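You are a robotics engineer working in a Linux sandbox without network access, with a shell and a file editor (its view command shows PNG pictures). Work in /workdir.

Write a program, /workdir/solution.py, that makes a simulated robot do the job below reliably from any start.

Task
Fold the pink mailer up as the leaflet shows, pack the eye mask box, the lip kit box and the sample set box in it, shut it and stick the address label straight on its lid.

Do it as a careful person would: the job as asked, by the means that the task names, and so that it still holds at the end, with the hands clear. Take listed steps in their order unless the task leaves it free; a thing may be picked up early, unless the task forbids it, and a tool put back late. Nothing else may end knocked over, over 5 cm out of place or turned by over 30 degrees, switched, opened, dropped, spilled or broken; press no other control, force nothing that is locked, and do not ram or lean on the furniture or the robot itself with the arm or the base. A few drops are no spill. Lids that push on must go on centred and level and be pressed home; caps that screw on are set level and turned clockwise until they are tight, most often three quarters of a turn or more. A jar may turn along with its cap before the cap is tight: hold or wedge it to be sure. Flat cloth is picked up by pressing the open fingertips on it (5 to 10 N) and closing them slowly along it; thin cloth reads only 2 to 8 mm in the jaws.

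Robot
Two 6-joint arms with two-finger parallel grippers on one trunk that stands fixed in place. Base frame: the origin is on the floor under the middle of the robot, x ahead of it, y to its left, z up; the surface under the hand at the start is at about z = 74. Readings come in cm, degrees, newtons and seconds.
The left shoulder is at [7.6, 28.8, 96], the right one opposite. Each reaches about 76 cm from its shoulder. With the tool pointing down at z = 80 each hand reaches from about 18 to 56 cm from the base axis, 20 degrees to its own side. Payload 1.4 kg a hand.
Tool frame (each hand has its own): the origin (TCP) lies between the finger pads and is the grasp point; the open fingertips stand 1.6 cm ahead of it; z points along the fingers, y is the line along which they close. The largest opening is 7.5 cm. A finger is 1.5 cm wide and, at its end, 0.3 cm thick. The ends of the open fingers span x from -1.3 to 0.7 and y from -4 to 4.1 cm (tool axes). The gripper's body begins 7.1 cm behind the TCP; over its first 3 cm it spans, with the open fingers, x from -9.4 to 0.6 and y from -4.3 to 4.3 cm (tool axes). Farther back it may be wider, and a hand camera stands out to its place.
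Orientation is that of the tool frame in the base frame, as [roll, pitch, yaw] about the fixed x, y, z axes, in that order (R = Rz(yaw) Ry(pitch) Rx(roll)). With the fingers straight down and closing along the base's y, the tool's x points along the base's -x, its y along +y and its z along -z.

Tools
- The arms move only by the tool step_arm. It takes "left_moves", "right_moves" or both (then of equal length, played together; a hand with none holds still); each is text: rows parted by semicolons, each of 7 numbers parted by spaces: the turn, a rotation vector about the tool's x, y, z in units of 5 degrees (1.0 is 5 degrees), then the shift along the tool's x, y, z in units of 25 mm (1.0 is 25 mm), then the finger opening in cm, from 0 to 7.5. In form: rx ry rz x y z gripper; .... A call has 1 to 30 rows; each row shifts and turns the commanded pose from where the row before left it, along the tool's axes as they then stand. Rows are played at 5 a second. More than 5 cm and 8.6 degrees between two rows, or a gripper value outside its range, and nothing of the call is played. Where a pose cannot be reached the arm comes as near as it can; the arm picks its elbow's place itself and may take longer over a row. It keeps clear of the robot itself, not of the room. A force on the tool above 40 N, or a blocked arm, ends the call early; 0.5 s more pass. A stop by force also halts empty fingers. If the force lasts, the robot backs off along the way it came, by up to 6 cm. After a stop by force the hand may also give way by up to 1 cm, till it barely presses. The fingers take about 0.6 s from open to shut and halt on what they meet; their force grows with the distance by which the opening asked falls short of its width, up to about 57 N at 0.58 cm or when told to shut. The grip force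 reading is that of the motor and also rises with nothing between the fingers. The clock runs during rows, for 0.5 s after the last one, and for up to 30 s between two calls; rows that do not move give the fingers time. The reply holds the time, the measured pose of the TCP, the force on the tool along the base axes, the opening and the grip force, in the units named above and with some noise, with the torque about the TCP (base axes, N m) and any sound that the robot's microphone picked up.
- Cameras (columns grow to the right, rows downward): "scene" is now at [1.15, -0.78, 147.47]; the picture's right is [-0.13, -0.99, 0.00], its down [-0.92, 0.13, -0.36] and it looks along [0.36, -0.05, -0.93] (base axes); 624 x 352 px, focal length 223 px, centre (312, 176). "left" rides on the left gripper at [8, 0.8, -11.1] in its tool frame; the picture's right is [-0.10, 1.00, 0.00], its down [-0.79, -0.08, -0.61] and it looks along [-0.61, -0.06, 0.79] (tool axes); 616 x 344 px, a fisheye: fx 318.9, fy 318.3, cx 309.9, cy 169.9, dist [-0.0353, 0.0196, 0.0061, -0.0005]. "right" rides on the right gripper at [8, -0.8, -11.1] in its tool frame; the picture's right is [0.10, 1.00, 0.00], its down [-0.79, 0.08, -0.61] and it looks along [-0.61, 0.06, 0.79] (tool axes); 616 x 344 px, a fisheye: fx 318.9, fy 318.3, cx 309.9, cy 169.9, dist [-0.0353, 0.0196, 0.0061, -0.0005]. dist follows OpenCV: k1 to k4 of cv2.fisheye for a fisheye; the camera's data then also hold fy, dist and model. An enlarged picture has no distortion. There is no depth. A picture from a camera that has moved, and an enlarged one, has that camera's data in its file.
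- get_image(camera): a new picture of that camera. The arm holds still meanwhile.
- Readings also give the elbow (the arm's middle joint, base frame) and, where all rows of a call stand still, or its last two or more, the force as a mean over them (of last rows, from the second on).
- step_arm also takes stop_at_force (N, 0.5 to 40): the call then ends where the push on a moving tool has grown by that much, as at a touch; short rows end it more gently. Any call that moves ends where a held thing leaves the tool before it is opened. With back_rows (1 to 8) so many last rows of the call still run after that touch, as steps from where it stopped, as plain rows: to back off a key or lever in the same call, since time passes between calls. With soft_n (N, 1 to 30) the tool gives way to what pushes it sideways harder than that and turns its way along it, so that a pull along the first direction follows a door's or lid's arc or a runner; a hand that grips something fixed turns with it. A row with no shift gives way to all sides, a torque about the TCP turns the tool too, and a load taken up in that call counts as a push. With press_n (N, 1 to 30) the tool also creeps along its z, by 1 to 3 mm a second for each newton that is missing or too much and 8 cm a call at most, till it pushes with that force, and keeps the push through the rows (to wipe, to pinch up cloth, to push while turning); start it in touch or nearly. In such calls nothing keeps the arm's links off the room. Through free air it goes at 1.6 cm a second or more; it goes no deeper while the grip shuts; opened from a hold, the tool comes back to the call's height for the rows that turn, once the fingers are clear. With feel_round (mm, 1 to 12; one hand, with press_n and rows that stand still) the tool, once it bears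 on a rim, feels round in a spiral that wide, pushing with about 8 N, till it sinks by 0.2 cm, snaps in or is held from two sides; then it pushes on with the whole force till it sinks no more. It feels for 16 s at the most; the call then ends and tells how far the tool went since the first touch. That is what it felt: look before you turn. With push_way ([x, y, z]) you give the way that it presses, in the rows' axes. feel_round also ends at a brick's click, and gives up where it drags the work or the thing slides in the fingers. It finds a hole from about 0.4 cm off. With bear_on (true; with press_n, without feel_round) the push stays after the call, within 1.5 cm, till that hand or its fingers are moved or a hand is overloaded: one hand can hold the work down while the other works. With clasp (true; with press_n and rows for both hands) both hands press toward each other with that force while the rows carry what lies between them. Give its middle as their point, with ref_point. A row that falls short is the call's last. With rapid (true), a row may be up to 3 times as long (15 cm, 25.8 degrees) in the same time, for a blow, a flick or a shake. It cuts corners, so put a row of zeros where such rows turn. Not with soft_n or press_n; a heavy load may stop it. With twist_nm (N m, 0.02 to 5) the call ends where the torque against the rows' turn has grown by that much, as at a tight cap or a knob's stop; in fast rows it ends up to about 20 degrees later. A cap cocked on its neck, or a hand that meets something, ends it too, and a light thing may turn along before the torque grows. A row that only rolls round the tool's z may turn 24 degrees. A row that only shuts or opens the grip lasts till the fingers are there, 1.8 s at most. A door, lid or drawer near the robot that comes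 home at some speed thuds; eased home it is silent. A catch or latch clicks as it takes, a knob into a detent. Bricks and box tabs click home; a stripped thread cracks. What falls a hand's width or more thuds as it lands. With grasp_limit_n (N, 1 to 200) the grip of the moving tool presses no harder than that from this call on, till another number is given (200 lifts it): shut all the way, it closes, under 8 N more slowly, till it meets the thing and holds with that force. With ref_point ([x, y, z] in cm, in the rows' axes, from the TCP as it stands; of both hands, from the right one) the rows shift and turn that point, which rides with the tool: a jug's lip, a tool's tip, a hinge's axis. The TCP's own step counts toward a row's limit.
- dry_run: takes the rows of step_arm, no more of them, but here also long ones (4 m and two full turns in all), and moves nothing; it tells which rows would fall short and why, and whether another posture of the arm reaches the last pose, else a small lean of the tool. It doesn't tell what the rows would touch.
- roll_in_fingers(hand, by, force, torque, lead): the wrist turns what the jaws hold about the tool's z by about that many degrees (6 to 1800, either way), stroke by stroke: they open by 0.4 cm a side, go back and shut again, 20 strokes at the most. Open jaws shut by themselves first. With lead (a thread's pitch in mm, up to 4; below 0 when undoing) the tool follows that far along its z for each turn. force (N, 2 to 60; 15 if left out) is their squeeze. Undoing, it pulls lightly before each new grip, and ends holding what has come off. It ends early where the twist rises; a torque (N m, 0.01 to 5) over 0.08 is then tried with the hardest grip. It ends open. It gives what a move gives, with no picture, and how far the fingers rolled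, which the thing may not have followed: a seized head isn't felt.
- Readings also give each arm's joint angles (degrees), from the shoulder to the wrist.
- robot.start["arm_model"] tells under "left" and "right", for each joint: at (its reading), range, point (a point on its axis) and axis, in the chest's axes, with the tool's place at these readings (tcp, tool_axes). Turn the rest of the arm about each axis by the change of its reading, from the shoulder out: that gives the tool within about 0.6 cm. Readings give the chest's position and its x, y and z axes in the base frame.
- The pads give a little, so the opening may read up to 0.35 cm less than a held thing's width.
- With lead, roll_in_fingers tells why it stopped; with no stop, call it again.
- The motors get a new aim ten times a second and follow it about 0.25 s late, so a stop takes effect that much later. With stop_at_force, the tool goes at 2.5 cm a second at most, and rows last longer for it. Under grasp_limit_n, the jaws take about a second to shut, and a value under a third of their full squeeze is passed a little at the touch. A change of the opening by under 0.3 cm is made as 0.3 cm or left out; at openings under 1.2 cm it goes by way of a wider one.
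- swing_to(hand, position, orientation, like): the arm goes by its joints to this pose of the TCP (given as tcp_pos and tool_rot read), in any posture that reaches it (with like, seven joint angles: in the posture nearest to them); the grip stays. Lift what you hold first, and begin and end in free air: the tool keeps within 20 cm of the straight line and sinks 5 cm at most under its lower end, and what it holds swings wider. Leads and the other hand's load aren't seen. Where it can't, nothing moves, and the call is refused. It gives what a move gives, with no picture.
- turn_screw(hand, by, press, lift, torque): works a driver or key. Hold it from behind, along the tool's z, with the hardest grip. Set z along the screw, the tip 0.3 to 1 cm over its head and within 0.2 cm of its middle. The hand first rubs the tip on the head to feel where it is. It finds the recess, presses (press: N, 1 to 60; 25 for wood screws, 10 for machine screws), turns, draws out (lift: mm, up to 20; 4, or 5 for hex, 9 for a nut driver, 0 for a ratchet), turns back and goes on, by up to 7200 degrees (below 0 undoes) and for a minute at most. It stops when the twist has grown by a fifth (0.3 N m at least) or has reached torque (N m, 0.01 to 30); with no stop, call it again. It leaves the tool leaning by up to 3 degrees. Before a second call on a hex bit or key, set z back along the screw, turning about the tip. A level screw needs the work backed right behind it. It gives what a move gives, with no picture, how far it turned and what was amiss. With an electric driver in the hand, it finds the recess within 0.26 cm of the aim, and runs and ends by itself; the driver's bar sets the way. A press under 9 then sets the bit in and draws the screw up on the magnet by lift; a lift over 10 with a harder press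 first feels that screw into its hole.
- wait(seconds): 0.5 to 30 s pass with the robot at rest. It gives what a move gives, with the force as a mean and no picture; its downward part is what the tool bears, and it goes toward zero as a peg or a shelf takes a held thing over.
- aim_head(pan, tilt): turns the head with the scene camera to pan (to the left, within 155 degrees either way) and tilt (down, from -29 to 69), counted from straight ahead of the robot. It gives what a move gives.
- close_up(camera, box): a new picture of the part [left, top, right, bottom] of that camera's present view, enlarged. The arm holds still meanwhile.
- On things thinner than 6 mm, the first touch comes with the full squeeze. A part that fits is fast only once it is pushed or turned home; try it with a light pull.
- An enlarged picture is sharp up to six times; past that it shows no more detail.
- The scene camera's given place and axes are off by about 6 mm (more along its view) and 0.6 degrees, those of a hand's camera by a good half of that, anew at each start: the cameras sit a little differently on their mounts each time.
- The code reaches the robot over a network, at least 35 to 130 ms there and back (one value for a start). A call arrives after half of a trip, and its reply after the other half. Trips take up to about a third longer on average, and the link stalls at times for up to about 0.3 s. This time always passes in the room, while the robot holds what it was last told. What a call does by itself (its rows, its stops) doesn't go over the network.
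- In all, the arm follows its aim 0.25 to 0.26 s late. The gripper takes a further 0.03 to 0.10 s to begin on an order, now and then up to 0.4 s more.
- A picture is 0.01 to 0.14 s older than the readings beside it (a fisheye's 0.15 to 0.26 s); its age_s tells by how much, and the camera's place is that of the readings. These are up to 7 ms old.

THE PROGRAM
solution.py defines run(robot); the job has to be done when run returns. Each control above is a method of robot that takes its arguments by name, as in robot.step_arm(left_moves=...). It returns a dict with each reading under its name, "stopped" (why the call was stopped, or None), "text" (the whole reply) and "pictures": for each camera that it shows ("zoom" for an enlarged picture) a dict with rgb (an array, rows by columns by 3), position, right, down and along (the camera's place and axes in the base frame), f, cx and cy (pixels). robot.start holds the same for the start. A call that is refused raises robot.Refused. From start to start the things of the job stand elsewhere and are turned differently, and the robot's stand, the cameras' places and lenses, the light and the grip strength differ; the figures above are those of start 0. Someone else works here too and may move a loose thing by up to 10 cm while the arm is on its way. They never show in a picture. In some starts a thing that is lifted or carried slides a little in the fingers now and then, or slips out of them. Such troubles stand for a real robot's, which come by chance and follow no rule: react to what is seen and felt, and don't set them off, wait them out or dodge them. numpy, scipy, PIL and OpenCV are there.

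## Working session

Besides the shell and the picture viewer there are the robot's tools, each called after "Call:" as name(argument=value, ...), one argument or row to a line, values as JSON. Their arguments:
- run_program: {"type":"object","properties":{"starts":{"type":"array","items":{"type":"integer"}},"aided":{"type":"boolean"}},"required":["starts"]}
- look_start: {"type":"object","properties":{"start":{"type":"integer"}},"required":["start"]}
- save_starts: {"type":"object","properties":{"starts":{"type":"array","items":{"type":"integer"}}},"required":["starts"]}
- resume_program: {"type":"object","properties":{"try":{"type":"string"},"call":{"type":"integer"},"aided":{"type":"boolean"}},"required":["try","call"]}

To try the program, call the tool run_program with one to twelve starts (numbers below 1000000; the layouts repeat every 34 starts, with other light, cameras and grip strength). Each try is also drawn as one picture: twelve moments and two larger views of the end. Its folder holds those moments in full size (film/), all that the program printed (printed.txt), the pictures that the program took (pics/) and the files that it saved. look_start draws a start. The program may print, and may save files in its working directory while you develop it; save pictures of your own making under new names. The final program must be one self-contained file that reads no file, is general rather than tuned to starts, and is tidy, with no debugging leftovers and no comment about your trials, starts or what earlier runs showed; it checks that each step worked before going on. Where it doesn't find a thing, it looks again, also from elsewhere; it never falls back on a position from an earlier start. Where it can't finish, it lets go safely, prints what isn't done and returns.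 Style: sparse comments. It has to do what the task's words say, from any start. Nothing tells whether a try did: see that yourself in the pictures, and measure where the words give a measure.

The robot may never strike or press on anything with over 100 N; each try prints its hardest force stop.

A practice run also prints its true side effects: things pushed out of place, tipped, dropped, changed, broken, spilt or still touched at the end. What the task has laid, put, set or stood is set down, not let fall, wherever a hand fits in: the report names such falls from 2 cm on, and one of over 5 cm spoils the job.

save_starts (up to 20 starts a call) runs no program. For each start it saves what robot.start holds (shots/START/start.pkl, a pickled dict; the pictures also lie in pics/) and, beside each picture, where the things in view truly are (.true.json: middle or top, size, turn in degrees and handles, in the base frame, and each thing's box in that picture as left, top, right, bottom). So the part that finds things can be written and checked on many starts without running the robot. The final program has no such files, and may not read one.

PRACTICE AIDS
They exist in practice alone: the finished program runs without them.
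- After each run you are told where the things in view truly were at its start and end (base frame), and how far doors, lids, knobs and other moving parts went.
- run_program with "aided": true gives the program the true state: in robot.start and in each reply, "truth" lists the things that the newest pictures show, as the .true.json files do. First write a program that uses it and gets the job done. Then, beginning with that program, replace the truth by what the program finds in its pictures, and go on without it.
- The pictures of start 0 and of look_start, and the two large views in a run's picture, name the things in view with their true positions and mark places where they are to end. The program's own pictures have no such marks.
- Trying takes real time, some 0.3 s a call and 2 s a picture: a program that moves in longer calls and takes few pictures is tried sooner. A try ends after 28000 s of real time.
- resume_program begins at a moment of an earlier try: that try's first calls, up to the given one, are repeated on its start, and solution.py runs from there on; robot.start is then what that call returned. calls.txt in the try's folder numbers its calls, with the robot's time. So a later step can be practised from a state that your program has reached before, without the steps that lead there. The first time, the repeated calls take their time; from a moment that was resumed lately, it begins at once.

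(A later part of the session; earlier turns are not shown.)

```bash
cd /workdir && dev/mk.sh && wc -l src/*.py solution.py && cat dev/mk.sh
```

```text
   121 src/a_geo.py
   334 src/b_arm.py
    86 src/c_view.py
   170 src/d_model.py
   245 src/e_fit.py
    57 src/e_gcartons.py
    74 src/e_hlabel.py
    35 src/e_iroom.py
   132 src/f_job.py
    53 src/g_ashove.py
   129 src/g_cartons.py
   306 src/h_walls.py
    83 src/i_sides.py
   183 src/j_lid.py
   160 src/k_label.py
     1 src/y_run.py
  2271 solution.py
  4440 total
#!/bin/bash
# usage: mk.sh [last step]            whole run up to that step
#        mk.sh last first RUNDIR      resume: starts at step 'first' from the checkpoint before it
cd /workdir; cat src/[a-y]_*.py dev/dbg.py > solution.py
python - "$@" <<'P'
import sys,re
a=sys.argv[1:]; src=open('solution.py').read(); exec(src)
names=[s.__name__ for s in STEPS]; last=a[0] if a and a[0]!='-' else None
if len(a)>1:
    path=f"/workdir/runs/{a[2]}/{names[names.index(a[1])-1]}.pkl"; n=load(path,None)[1]; print("resume",a[2],"call",n)
    body=f"drive(robot,{a[1]!r},{last!r},{path!r})"
else: body=f"drive(robot,None,{last!r})"
open('solution.py','a').write(f"def run(robot):\n    {body}\n")
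P
```

```bash
cd /workdir && cat src/a_geo.py src/b_arm.py
```

```text
"""Fold the pink mailer, pack the three boxes, shut it and stick on the label."""
import re
from collections import namedtuple

import cv2
import numpy as np
from scipy.optimize import minimize
from scipy.spatial.transform import Rotation

TABLE = 74.0
HANDS = ("left", "right")
X, Y, Z = np.eye(3)
TIP = 1.6 * Z
PINCHED, DOUBLE = 0.1, 0.42
DOWN = np.diag([-1.0, 1.0, -1.0])


class Failed(Exception):
    """A step of the job could not be done."""


def V(*a):
    return np.array(a, float)


def unit(v):
    return np.asarray(v, float) / np.linalg.norm(v)


def cs(a):
    return np.cos(np.radians(a)), np.sin(np.radians(a))


def wrap(a, period=360.0):
    return (a + period / 2) % period - period / 2


def turn(v):
    return cv2.Rodrigues(np.radians(np.asarray(v, float)))[0]


def rotvec(R):
    return np.degrees(Rotation.from_matrix(R).as_rotvec())


def rx(a):
    return turn(a * X)


def ry(a):
    return turn(a * Y)


def rz(a):
    return turn(a * Z)


def ori(heading, tilt=0.0, roll=0.0):
    """Fingers tilted from straight down towards the heading, then rolled."""
    return rz(heading) @ ry(-tilt) @ DOWN @ rz(roll)


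def bearing(v):
    return float(np.degrees(np.arctan2(v[1], v[0])))


class Pose(namedtuple("Pose", "p R grip push free", defaults=(None, np.zeros(3), False))):
    """A pose of a hand. push: the force (N) of the fingertips; free: reached by the joints, not in a line."""

    def moved(self, shift):
        return self._replace(p=self.p + shift, push=np.zeros(3))

    def back(self, distance):
        return self.moved(-distance * self.R[:, 2])

    def opened(self, grip):
        return self._replace(grip=grip)

    def pushing(self, push):
        return self._replace(push=push)

    def freely(self):
        return self._replace(free=True)

    def carried(self, before, after):
        """The pose that rides along with a thing (anything with an R and a centre) from one place to the next."""
        Q = after.R @ before.R.T
        return self._replace(p=after.centre + Q @ (self.p - before.centre), R=Q @ self.R)


Block = namedtuple("Block", "centre R half")


def distance(blocks, points):
    """How far each point lies outside the nearest of the blocks."""
    centres, Rs, halves = (np.array(part) for part in zip(*blocks))
    beyond = np.abs((points - centres[:, None]) @ Rs) - halves[:, None]
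    return (np.linalg.norm(np.maximum(beyond, 0), axis=-1) + np.minimum(beyond.max(-1), 0)).min(0)


TRUNK = Block(np.zeros(3), np.eye(3), V(16.4, 44.5, 87.5))


def at(point, R, grip=None, finger=0, push=np.zeros(3)):
    """Pose with a fingertip (finger = +-1) or the middle of both tips at the point."""
    offset = TIP + (finger * grip / 2 * Y if finger else 0)
    return Pose(np.asarray(point, float) - R @ offset, R, grip, push)


def looking_at(point, R, reach):
    """Pose in which a hand's camera shows the point from that far, above the open fingers."""
    return Pose(point - R @ (V(8, 0, -11.1) + reach * unit(V(-0.42, 0, 0.9))), R, 7.5)


def tool(along, closing):
    """Orientation with the fingers pointing along one direction and the tool's y nearest to the other."""
    z = unit(along)
    x = unit(np.cross(closing, z))
    return np.c_[x, np.cross(z, x), z]


class Arm:
    """Kinematics of one arm, with the errors between its readings and its true pose."""
    USED = [0, 1, 3, 4, 5, 6]
    # joint zeros, mount of the arm, mount of the camera (degrees, cm)
    SPREAD = V(1.2, 1.2, 1.2, 1.8, 1.3, 2.2, .3, .3, .3, .6, .6, .05, .3, .3, .3, .25, .25, .25)
    SAG = V(0, 0.09, 0.15, 0.25, 0.45, 0)
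    FRICTION = V(0.3, 0.7, 0.45, 0.45, 0.45, 0.35)
    STIFFNESS = V(1.4, 1.4, 1.4, 0.175, 0.175, 0.175)
    HAND = V(*[(x, y, -8.6, 1.5) for x in (-7.9, -4.4, -0.9) for y in (-3, 0, 3)], (-4.4, 0, -13, 3.3),
             (-4.4, 0, -17, 3.3), (-3, 0, -5, 2.5), (1.5, 0, -13.5, 1), (5, 0, -12.7, 1), (8.5, 0, -12, 1.9))
    FINGER = V((0, 0.2, 1.1, 0.5), (-0.7, 0.4, -0.8, 1.1), (-1.6, 0.6, -3, 1.7))

    def __init__(self, name, start):
        model, chest = start["arm_model"][name], V(*start["chest position"])
        self.name = name
        self.side = 1 if name == "left" else -1
        self.zero = np.array(model["at"])[self.USED]
        self.limits = np.array(model["range"])[self.USED]
        self.points = np.array(model["point"])[self.USED] + chest
        self.axes = np.array([unit(model["axis"][i]) for i in self.USED])
        self.tcp = model["tcp"] + chest
        u, _, vt = np.linalg.svd(np.array(model["tool_axes"]).T)
        self.tool = u @ vt
        self.error = np.zeros(len(self.SPREAD))
        self.q = self.zero.copy()
        self.read(start)
        self.sync(self.read_p, self.read_R)
        self.grip = float(np.clip(self.opening, 0, 7.5))
        self.adrift = False
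        self.other = None
        self.rest = at(V(24, 42 * self.side, 100), ori(20 * self.side), 7.5).freely()

    def forward(self, q):
        R, t, points, axes = np.eye(3), np.zeros(3), [], []
        for axis, point, angle in zip(self.axes, self.points, q - self.zero):
            points.append(R @ point + t)
            axes.append(R @ axis)
            Q = turn(axis * angle)
            t = t + R @ (point - Q @ point)
            R = R @ Q
        return R @ self.tcp + t, R @ self.tool, np.array(points), np.array(axes)

    def inverse(self, p, R, q=None, margin=0.0):
        """Joint angles for a pose and how far they miss it."""
        if q is None:
            heading = self.axes[0, 2] * bearing(p - 24 * R[:, 2] - self.points[0])
            q = V(heading, 35, 110, 20, 90, 0)
        for _ in range(40):
            p1, R1, points, axes = self.forward(q)
            miss = np.r_[p - p1, 20 * cv2.Rodrigues(R @ R1.T)[0].ravel()]
            if np.linalg.norm(miss) < 0.005:
                break
            J = np.r_[np.cross(axes, p1 - points).T, 20 * axes.T]
            step = np.degrees(np.linalg.solve(J.T @ J + 0.3 * np.eye(6), J.T @ miss))
            step *= min(1, 20 / np.abs(step).max())
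            q = np.clip(q + step, self.limits[:, 0] + margin, self.limits[:, 1] - margin)
            q[2] = max(q[2], 22)
        return q, float(np.linalg.norm(miss))

    def sag(self, q):
        p, R, points, axes = self.forward(q)
        masses = ((points[1:3].mean(0), 2, 0.9), (points[2:4].mean(0), 3, 1.2),
                  (points[4], 4, 0.4), (p - 11 * R[:, 2], 6, 0.9))
        torque = np.zeros(6)
        for centre, joints, kg in masses:
            torque[:joints] -= 0.098 * kg * np.cross(axes, centre - points)[:joints, 2]
        return self.SAG * (torque - V(0, 7, 0, 0, 0, 0))

    def true_pose(self, q, error=None):
        e = self.error if error is None else error
        p, R = self.forward(q + e[:6] + self.sag(q))[:2]
        Q = turn(e[9:12])
        return self.points[0] + e[6:9] + Q @ (p - self.points[0]), Q @ R

    def joints_for(self, pose, near=None):
        """Joint readings at which the hand truly has this pose, and by how much it falls short."""
        e, Q = self.error, turn(self.error[9:12])
        p = self.points[0] + Q.T @ (pose.p - self.points[0] - e[6:9])
        q, miss = self.inverse(p, Q.T @ pose.R, None if near is None else near + e[:6], -5.0)
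        q = q - e[:6] - self.sag(q)
        return q, miss + np.maximum(0, np.maximum(self.limits[:, 0] + 1.5 - q, q - self.limits[:, 1] + 1.5)).sum()

    def links(self, q):
        """Spheres (centres, radii) along the forearm, the wrist, the hand, its fingers and its camera."""
        p, R, points, _ = self.forward(q)
        hand = p + V((-3.8, 0, -18.4), (-4.4, 0, -9), (-3, 0, -5), TIP, (0, 0, -14), (8.5, 0, -12)) @ R.T
        ends = ((points[2], 6.0, points[3], 6.0), (points[3], 4.7, points[4], 4.7), (hand[0], 4.3, hand[1], 5.3),
                (hand[2], 3.0, hand[3], 0.0), (hand[4], 1.5, hand[5], 1.5))
        spheres = np.vstack([np.linspace(np.r_[a, r], np.r_[b, s], 7) for a, r, b, s in ends])
        return spheres[:, :3], spheres[:, 3]

    def hull(self, q, grip=None):
        """Spheres (centres, radii) that fill the arm from its elbow on; with the fingers if their opening is given."""
        p, R = self.true_pose(q)
        points, hand = self.forward(q)[2], self.HAND
        if grip is not None:
            hand = np.vstack([hand, *[(self.FINGER + (0, grip / 2, 0, 0)) * (1, k, 1, 1) for k in (-1, 1)]])
        arm = np.vstack([np.linspace(points[2], points[3], 6), np.linspace(points[3], points[4], 3)])
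        return np.vstack([arm, p + hand[:, :3] @ R.T]), np.r_[np.full(len(arm), 4.0), hand[:, 3]]

    def outline(self):
        """Spheres (centre, radius) that cover the whole arm as it stands."""
        points = self.forward(self.q)[2]
        upper = np.linspace(np.r_[points[1], 5.5], np.r_[points[2], 7.5], 7)
        return np.vstack([upper, np.c_[self.links(self.q)]])

    def clearance(self, q, blocks, grip=None):
        centres, radii = self.hull(q, grip)
        return (distance(blocks, centres) - radii).min() if blocks else np.inf

    def gap(self, q, other_q):
        (a, r), (b, s) = self.links(q), self.other.links(other_q)
        return (np.linalg.norm(a[:, None] - b, axis=2) - r[:, None] - s).min()

    def room(self, q):
        """How far the arm stays from the trunk, the table and the ends of its joints' ranges."""
        centres, radii = self.links(q)
        trunk = distance([TRUNK], centres) - radii
        table = (centres[:, 2] - radii - TABLE)[np.r_[0:21, 28:35]]
        return min(trunk.min(), table.min(), np.minimum(q - self.limits[:, 0], self.limits[:, 1] - q).min() / 3)

    def rate(self, poses, blocks=(), other_q=None, floor=0.0):
        """The least room along the poses; below zero where they are out of reach. It stops at the floor."""
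        q, worst = None, np.inf
        for pose in poses:
            q, miss = self.joints_for(pose, q)
            worst = min(worst, self.room(q), self.clearance(q, blocks)) if miss < 0.1 else -miss
            if other_q is not None:
                worst = min(worst, self.gap(q, other_q))
            if worst < floor:
                break
        return worst

    def read(self, reply):
        self.read_p = V(*reply[self.name + "_tcp_pos"])
        self.read_R = Rotation.from_euler("xyz", reply[self.name + "_tool_rot"], degrees=True).as_matrix()
        self.q = self.inverse(self.read_p, self.read_R, np.array(reply[self.name + "_joint angles"])[self.USED], -5.0)[0]
        self.opening = reply[self.name + "_opening"]
        self.force = V(*reply[self.name + "_contact_force"])

    def sync(self, p, R):
        self.sent = (p, R)
        self.aim = self.inverse(p, R, self.q, -5.0)[0]
        self.lead, self.push = np.zeros(6), np.zeros(3)

    @property
    def pose(self):
        return Pose(*self.true_pose(self.q), self.opening)

    @property
    def goal(self):
        return Pose(*self.true_pose(self.aim), self.grip, self.push)

    def tip(self, finger=0):
        p, R, opening = self.pose[:3]
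        return p + R @ (TIP + finger * opening / 2 * Y)

    def counts(self, way, speed, spin):
        """How many steps each leg of the way takes."""
        legs = zip([self.goal, *way], way)
        return [int(np.ceil(max(np.linalg.norm(b.p - a.p) / speed, np.linalg.norm(rotvec(a.R.T @ b.R)) / spin,
                                np.linalg.norm(b.push - a.push) / 3.5, 0.5) - 0.02)) for a, b in legs]

    def plan(self, way, counts, blocks):
        """Evenly spaced steps along the way: joint readings, opening and push."""
        last, q, out = self.goal, self.aim, []
        for pose, count in zip(way, counts):
            pose = pose._replace(grip=last.grip) if pose.grip is None else pose
            if pose.free:
                out += self.travel(q, last.grip, pose, blocks)
                last, q = pose, out[-1][0]
                continue
            swing = rotvec(last.R.T @ pose.R)
            for k in np.arange(1, count + 1) / count:
                q, miss = self.joints_for(Pose(last.p + k * (pose.p - last.p), last.R @ turn(k * swing)), q)
                if miss > 3.0:
                    raise Failed(f"the {self.name} hand cannot reach {np.round(pose.p)}")
                out.append((np.clip(q, self.limits[:, 0] + 1.5, self.limits[:, 1] - 1.5),
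                            last.grip + k * (pose.grip - last.grip), last.push + k * (pose.push - last.push)))
            last = pose
        return out

    def sweep(self, stops):
        """Joint angles, a row apart, straight from stop to stop."""
        out = []
        for q, end in zip(stops, stops[1:]):
            hands = [self.forward(q + k * (end - q))[:2] for k in np.linspace(0, 1, 9)]
            fastest = max(max(np.linalg.norm(b[0] - a[0]) / 3.6, np.linalg.norm(rotvec(a[1].T @ b[1])) / 6.5)
                          for a, b in zip(hands, hands[1:]))
            out += list(np.linspace(q, end, int(8 * fastest) + 2)[1:])
        return out

    def travel(self, q, grip, pose, blocks):
        """Steps that take the joints from q to the pose, higher up where something is in the way."""
        low, high = self.limits[:, 0] + 1.5, self.limits[:, 1] - 1.5
        end, miss = self.joints_for(pose)
        if miss > 3.0:
            raise Failed(f"the {self.name} hand cannot reach {np.round(pose.p)}")
        end, wide = np.clip(end, low, high), max(grip, pose.grip)

        def spare(joints):
            return min(self.clearance(joints, blocks, wide), self.gap(joints, self.other.aim), self.room(joints) + 1.5)

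        def raised(joints, height, back):
            p, R = self.forward(joints)[:2]
            return self.inverse(p + height * Z - back * R[:, 2], R, joints, 4.0)[0]

        def routes():
            yield []
            for height, back in ((6, 0), (3, 6), (13, 0), (12, 8), (22, 0)):
                up, down = raised(q, height, back), raised(end, height, back)
                yield from ([down], [up], [up, down], [up, self.joints_for(self.rest)[0], down])

        enough, best = min(2.5, spare(q) - 0.2, spare(end) - 0.2), (-np.inf, None)
        for vias in routes():
            path = self.sweep([q, *vias, end])
            best = max(best, (min(map(spare, path)), path), key=lambda option: option[0])
            if best[0] >= enough:
                break
        grips = np.linspace(grip, pose.grip, len(best[1]) + 1)[1:]
        return [(joints, opening, np.zeros(3)) for joints, opening in zip(best[1], grips)]

    def rows(self, steps):
        """Rows for step_arm; each joint is led by its friction and by the push that it has to give."""
        out = []
        for q, grip, push in steps:
            p, R, points, axes = self.forward(q)
            torque = np.cross(axes, p + R @ TIP - points) / 100 @ np.c_[push, self.push]
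            give, before = (torque / self.STIFFNESS[:, None]).T
            self.lead = np.clip(self.lead + 4 * (q - self.aim) + give - before, -self.FRICTION, self.FRICTION)
            p, R = self.forward(np.clip(q + self.lead + give, self.limits[:, 0] + 0.5, self.limits[:, 1] - 0.5))[:2]
            p0, R0 = self.sent
            swing, shift = rotvec(R0.T @ R), R0.T @ (p - p0)
            part = 1 / max(1, np.linalg.norm(swing) / 8.5, np.linalg.norm(shift) / 4.9)
            p, R = p0 + part * R0 @ shift, R0 @ turn(part * swing)
            row = np.r_[part * swing / 5, part * shift / 2.5, np.clip(grip, 0, 7.5)]
            out.append(" ".join(f"{x:.4f}" for x in row))
            self.sent, self.aim, self.grip, self.push = (p, R), q, grip, push
        return "; ".join(out)


class Rig:
    """The robot, moved and read in true coordinates."""
    HEAD_SPREAD = V(.45, .45, .7, .45, .45, .45)

    def __init__(self, robot):
        self.robot = robot
        self.left, self.right = (Arm(name, robot.start) for name in HANDS)
        self.arms = {"left": self.left, "right": self.right}
        self.left.other, self.right.other = self.right, self.left
        self.obstacles = list
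        self.head_error = np.zeros(6)
        self.scene = robot.start["pictures"]["scene"]
        self.reply = robot.start
        self.clicks = 0

    def call(self, name, **args):
        self.reply = getattr(self.robot, name)(**args)
        for arm in self.arms.values():
            if arm.name + "_tcp_pos" in self.reply:
                arm.read(self.reply)
        return self.reply

    def move(self, ways, speed=3.0, spin=6.5, together=False, **options):
        """Play the ways {arm: [poses]}; speed in cm and spin in degrees a row. together: pose for pose in step."""
        for arm, way in ways.items():
            if arm.adrift and way[0].free:
                self.resync(arm)
        counts = {arm: arm.counts(way, speed, spin) for arm, way in ways.items()}
        if together:
            counts = dict.fromkeys(ways, np.max(list(counts.values()), 0))
        plans = {arm: arm.plan(way, counts[arm], self.obstacles()) for arm, way in ways.items()}
        count, done = max(map(len, plans.values())), 0
        plans = {arm: steps + steps[-1:] * (count - len(steps)) for arm, steps in plans.items()}
        while done < count:
            reply = self.play({arm: steps[done:done + 30] for arm, steps in plans.items()}, **options)
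            short = re.search(r"out of reach[^:]*: row (\d+)", reply["text"])
            if not reply["stopped"]:
                for arm in plans if short else ():
                    self.resync(arm)
                done += int(short[1]) if short else 30
                continue
            # A stop sets the commands of both hands to their readings; a hand that was holding takes up its push again.
            idle = {arm: [(arm.aim, arm.grip, arm.push)] * 2 for arm in self.arms.values() if arm not in plans}
            for arm in self.arms.values():
                arm.sync(arm.read_p, arm.read_R)
                arm.adrift = True
            if idle:
                self.play(idle)
            slip = re.search(r"row (\d+)[^:]*: the held thing left", reply["text"])
            if not slip:
                return False
            done += max(int(slip[1]) - 1, 1)
        return True

    def play(self, plans, **options):
        reply = self.call("step_arm", **{arm.name + "_moves": arm.rows(steps) for arm, steps in plans.items()}, **options)
        self.clicks += reply["text"].count("click")
        return reply

    def go(self, arm, *way, **options):
        return self.move({arm: way}, **options)

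    def grip(self, arm, opening, limit=200):
        """Work the fingers alone and wait for them."""
        self.play({arm: [(arm.aim, opening, arm.push)] * 2}, grasp_limit_n=limit)
        return arm.opening

    def resync(self, arm):
        """Command the present pose outright, since rows only add to a command that is no longer known exactly."""
        p, R = arm.forward(arm.q)[:2]
        arm.sync(p, R)
        try:
            self.call("swing_to", hand=arm.name, position=p.tolist(), like=np.insert(arm.q, 2, 0).tolist(),
                      orientation=Rotation.from_matrix(R).as_euler("xyz", degrees=True).tolist())
            arm.adrift = False
        except self.robot.Refused:
            arm.adrift = True

    def hand_view(self, arm):
        return View(self.call("get_image", camera=arm.name)["pictures"][arm.name], self, arm)

    def scene_view(self, centre=None, half=None):
        """The whole scene, or an enlargement that spans half (cm) to each side of the centre."""
        if centre is None:
            self.scene = self.call("get_image", camera="scene")["pictures"]["scene"]
            return View(self.scene, self)
        whole = View(self.scene, self)
        reach = self.scene["f"] * half / ((centre - whole.eye) @ whole.axes[2]) * whole.size / whole.size[0]
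        middle = np.clip(whole.px(centre), reach, whole.size - reach)
        box = np.r_[middle - reach, middle + reach].astype(int).tolist()
        return View(self.call("close_up", camera="scene", box=box)["pictures"]["zoom"], self)
```

```bash
cd /workdir && cat src/c_view.py src/d_model.py
```

```text
class View:
    """A picture with its camera's corrected pose."""

    def __init__(self, pic, rig, arm=None):
        self.pic, self.rig, self.arm = pic, rig, arm
        self.rgb = cv2.GaussianBlur(pic["rgb"].astype(np.float32), (0, 0), 0.8) + 6
        self.light = np.log(self.rgb[..., 1])
        self.red = np.log(self.rgb[..., 0]) - self.light
        self.blue = np.log(self.rgb[..., 2]) - self.light
        self.size = V(*self.rgb.shape[1::-1])
        self.given = V(*pic["position"]), np.array([pic["right"], pic["down"], pic["along"]], float)
        self.arms = np.vstack([other.outline() for other in rig.arms.values() if other is not arm])
        if arm:
            self.q, self.opening = arm.q, arm.opening
            self.mount = (self.given[0] - arm.read_p) @ arm.read_R, self.given[1] @ arm.read_R
        self.place()

    def pose(self, error):
        if not self.arm:
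            eye, axes = self.given
            return eye + error[:3] @ axes, turn(error[3:]).T @ axes
        p, R = self.arm.true_pose(self.q, error)
        return p + R @ (self.mount[0] + error[12:15]), self.mount[1] @ turn(error[15:]).T @ R.T

    def place(self, error=None, slip=np.zeros(6)):
        """Set the camera's pose from the calibration and a small slip of this one picture."""
        if error is None:
            error = self.arm.error if self.arm else self.rig.head_error
        eye, axes = self.pose(error)
        self.eye, self.axes = eye + slip[:3], axes @ turn(slip[3:]).T

    def pose_jacobian(self, error):
        eye, axes = self.pose(error)
        moved = [self.pose(error + 0.1 * e) for e in np.eye(len(error))]
        return np.array([np.r_[p - eye, rotvec(a.T @ axes)] for p, a in moved]).T / 0.1

    def px(self, points):
        d, pic = (np.asarray(points, float) - self.eye) @ self.axes.T, self.pic
        if pic.get("model") == "fisheye":
            r = np.hypot(d[..., 0], d[..., 1]) + 1e-9
            t = np.arctan2(r, d[..., 2])
            scale = t * np.polyval(np.r_[pic["dist"][::-1], 1], t * t) / r
        else:
            scale = 1 / np.maximum(d[..., 2], 1e-3)
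        return d[..., :2] * scale[..., None] * (pic["f"], pic.get("fy", pic["f"])) + (pic["cx"] - 0.5, pic["cy"] - 0.5)

    def rays(self, px):
        pic = self.pic
        d = (np.asarray(px, float) + 0.5 - (pic["cx"], pic["cy"])) / (pic["f"], pic.get("fy", pic["f"]))
        depth = np.ones(d.shape[:-1])
        if pic.get("model") == "fisheye":
            r = t = np.linalg.norm(d, axis=-1) + 1e-9
            for _ in range(6):
                t = r / np.polyval(np.r_[pic["dist"][::-1], 1], t * t)
            depth = r / np.tan(t)
        return np.concatenate([d, depth[..., None]], -1) @ self.axes

    def on_level(self, px, z):
        rays = self.rays(px)
        return self.eye + rays * ((z - self.eye[2]) / np.minimum(rays[..., 2:], -1e-6))

    def sees(self, points, border=3):
        px = self.px(points)
        ahead = (points - self.eye) @ self.axes[2] > 2
        return ahead & (px > border).all(-1) & (px < self.size - 1 - border).all(-1)

    def hidden(self, points):
        """Which of the points lie behind an arm."""
        sight, out = points - self.eye, np.zeros(points.shape[:-1], bool)
        length = np.linalg.norm(sight, axis=-1)
        for sphere in self.arms:
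            centre = sphere[:3] - self.eye
            along = np.clip(sight @ centre / length, 0, length)
            out |= centre @ centre - along * (2 * sight @ centre / length - along) < sphere[3] ** 2
        return out

    def sample(self, image, px):
        px = px.astype(np.float32)
        return cv2.remap(image, px[..., 0], px[..., 1], cv2.INTER_LINEAR, borderMode=cv2.BORDER_REPLICATE)

    def gradient(self, points, normal):
        """How the picture's coordinate along each normal grows as the point moves."""
        return np.stack([((self.px(points + 0.01 * e) - self.px(points - 0.01 * e)) * normal).sum(-1) / 0.02
                         for e in np.eye(3)], -1)


# The blank in flat coordinates: u along the floor, v towards the lid, z up from the table.
CARD = 0.3
WALL = 6.3


def _panels():
    ear = [(8.98, 6.25), (14.1, 6.25), (14.42, 6.6), (14.42, 10.4), (12.0, 11.72), (8.98, 11.98)]
    wing = [(8.18, 12.4), (9.3, 12.7), (10.4, 13.35), (11.5, 14.35), (12.5, 15.7), (13.5, 17.3),
            (13.5, 21.25), (8.18, 23.0)]
    tuck = [(7.72, 23.64), (7.72, 27.3), (7.55, 28.1), (7.1, 28.75), (6.5, 29.17), (5.7, 29.32)]

    def flip(outline, a, b=1):
        return [(a * u, b * v) for u, v in outline]

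    def both(outline):
        return outline + flip(outline, -1)[::-1]

    # name: parent, point on the crease, its axis, outline
    out = {"floor": (None, (0, 0), (1, 0), both([(9.33, -5.9), (9.33, 5.9)])),
           "front": ("floor", (0, -5.9), (-1, 0),
                     both([(9.0, -5.9), (9.0, -12.12), (1.05, -12.12), (0.85, -11.5), (0.35, -11.1)])),
           "back": ("floor", (0, 5.9), (1, 0), both([(9.0, 5.9), (9.0, 12.19)])),
           "lid": ("back", (0, 12.19), (1, 0), both([(8.18, 12.19), (8.18, 23.64)])),
           "tuck": ("lid", (0, 23.64), (1, 0), both(tuck))}
    for side, k in (("R", 1), ("L", -1)):
        for name, parent, u, outline in (
                ("outer", "floor", 9.33, [(9.33, -6.0), (15.63, -6.0), (15.63, 6.0), (9.33, 6.0)]),
                ("top", "outer" + side, 15.63, [(15.63, -5.6), (16.31, -5.6), (16.31, 5.6), (15.63, 5.6)]),
                ("inner", "top" + side, 16.31, [(16.31, -5.6), (22.42, -5.3), (22.42, 5.3), (16.31, 5.6)]),
                ("earF", "front", 8.98, flip(ear, 1, -1)), ("earB", "back", 8.98, ear), ("wing", "lid", 8.18, wing)):
            out[name + side] = (parent, (u * k, 0), (0, -k), flip(outline, k))
    return out


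PANELS = _panels()
NAMES = list(PANELS)
CORNERS = np.cumsum([0] + [len(panel[3]) for panel in PANELS.values()])


def _carries():
    """carries[i, j]: the crease of panel i moves panel j."""
    out = np.eye(len(NAMES), dtype=bool)
    for j, name in enumerate(NAMES[1:], 1):
        out[:, j] |= out[:, NAMES.index(PANELS[name][0])]
    return out


def _layout():
    ids = np.full((1000, 1000), -1, np.int8)
    for i, name in enumerate(NAMES):
        mask = np.zeros(ids.shape, np.uint8)
        cv2.fillPoly(mask, [np.round((np.array(PANELS[name][3]) + (25, 15)) * 320).astype(np.int32)], 1, shift=4)
        ids[mask > 0] = i
    return ids


CARRIES = _carries()
LAYOUT = _layout()


def panel_at(uv):
    cell = np.clip(np.round((uv + (25, 15)) * 20), 0, 999).astype(int)
    return LAYOUT[cell[..., 1], cell[..., 0]]


def _edge_samples(step=0.6):
    """Rows of: panel, u, v, outward direction, the panel across the crease or -1."""
    rows = []
    for i, name in enumerate(NAMES):
        outline = np.array(PANELS[name][3])
        for a, b in zip(outline, np.roll(outline, -1, 0)):
            count = max(1, int(np.linalg.norm(b - a) / step))
            normal = unit([(b - a)[1], (a - b)[0]])
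            for t in (np.arange(count) + 0.5) / count:
                p = a + (b - a) * t
                out = normal if panel_at(p - 0.15 * normal) == i else -normal
                other = int(panel_at(p + 0.12 * out))
                joined = other >= 0 and (PANELS[NAMES[other]][0] == name or PANELS[name][0] == NAMES[other])
                rows.append((i, *p, *out, other if joined else -1))
    return np.array(rows)


EDGES = _edge_samples()


class Mailer:
    """Pose of the mailer's floor and the angles of its creases."""

    def __init__(self, R, t, angles=None):
        self.R, self.t = R, np.array(t, float)
        self.angles = {**dict.fromkeys(NAMES[1:], 0.0), **(angles or {})}
        frames = {"floor": (self.R, self.t)}
        self.pivots, self.axes = np.zeros((2, len(NAMES), 3))
        for i, name in enumerate(NAMES[1:], 1):
            parent, point, axis, _ = PANELS[name]
            pivot, Q = V(*point, CARD / 2), turn(V(*axis, 0) * self.angles[name])
            R, t = frames[parent]
            frames[name] = R @ Q, t + R @ (pivot - Q @ pivot)
            self.pivots[i], self.axes[i] = R @ pivot + t, R @ V(*axis, 0)
        self.Rs, self.ts = (np.array(part) for part in zip(*frames.values()))

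    @classmethod
    def lying(cls, x, y, yaw, angles=None):
        return cls(rz(yaw), V(x, y, TABLE), angles)

    def __call__(self, u, v, z=0.0):
        return self.t + self.R @ V(u, v, z)

    def __getitem__(self, crease):
        return self.angles[crease]

    def local(self, points):
        return (np.asarray(points) - self.t) @ self.R

    @property
    def yaw(self):
        return bearing(self.R[:, 0])

    @property
    def centre(self):
        """The middle of the back wall's crease, about which the blank balances."""
        return self(0, 5.9)

    def frame(self, panel):
        return self.Rs[NAMES.index(panel)]

    def bent(self, **angles):
        return Mailer(self.R, self.t, {**self.angles, **angles})

    def placed(self, centre, R):
        return Mailer(R, centre - 5.9 * R[:, 1], self.angles)

    def towards(self, other, share):
        """That share of the way to the other's pose and angles."""
        moved = self.placed(self.centre + share * (other.centre - self.centre), turn(share * rotvec(other.R @ self.R.T)) @ self.R)
        return moved.bent(**{name: a + share * (other[name] - a) for name, a in self.angles.items()})

    def rim(self):
        k = EDGES[::3, 0].astype(int)
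        return np.einsum("nij,nj->ni", self.Rs[k, :, :2], EDGES[::3, 1:3]) + self.ts[k]

    def outlines(self):
        """The corners of all panels, panel after panel."""
        return np.vstack([np.array(PANELS[name][3]) @ R.T[:2] + t + CARD / 2 * R[:, 2] for name, R, t in zip(NAMES, self.Rs, self.ts)])

    def on(self, panel, u, v, z=CARD / 2):
        i = NAMES.index(panel)
        return self.Rs[i] @ V(u, v, z) + self.ts[i]

    def blocks(self, *panels):
        out = []
        for name in panels or NAMES:
            outline = np.array(PANELS[name][3])
            low, high = outline.min(0), outline.max(0)
            out.append(Block(self.on(name, *(low + high) / 2), self.frame(name), V(*(high - low) / 2, CARD / 2)))
        return out

    def first_hit(self, eye, points, skip=None):
        """Along the rays from the eye through the points: the nearest panel and its range (1 at the point)."""
        start = np.einsum("kji,kj->ki", self.Rs, eye - self.ts)
        way = (points - eye) @ self.Rs
        reach = (CARD / 2 - start[:, None, 2]) / np.where(np.abs(way[..., 2]) < 1e-6, 1e-6, way[..., 2])
        hit = panel_at(start[:, None, :2] + reach[..., None] * way[..., :2]) == np.arange(len(NAMES))[:, None]
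        if skip is not None:
            hit[skip, np.arange(len(points))] = False
        reach = np.where(hit & (reach > 0), reach, np.inf)
        best = reach.min(0)
        return np.where(np.isfinite(best), reach.argmin(0), -1), best
```

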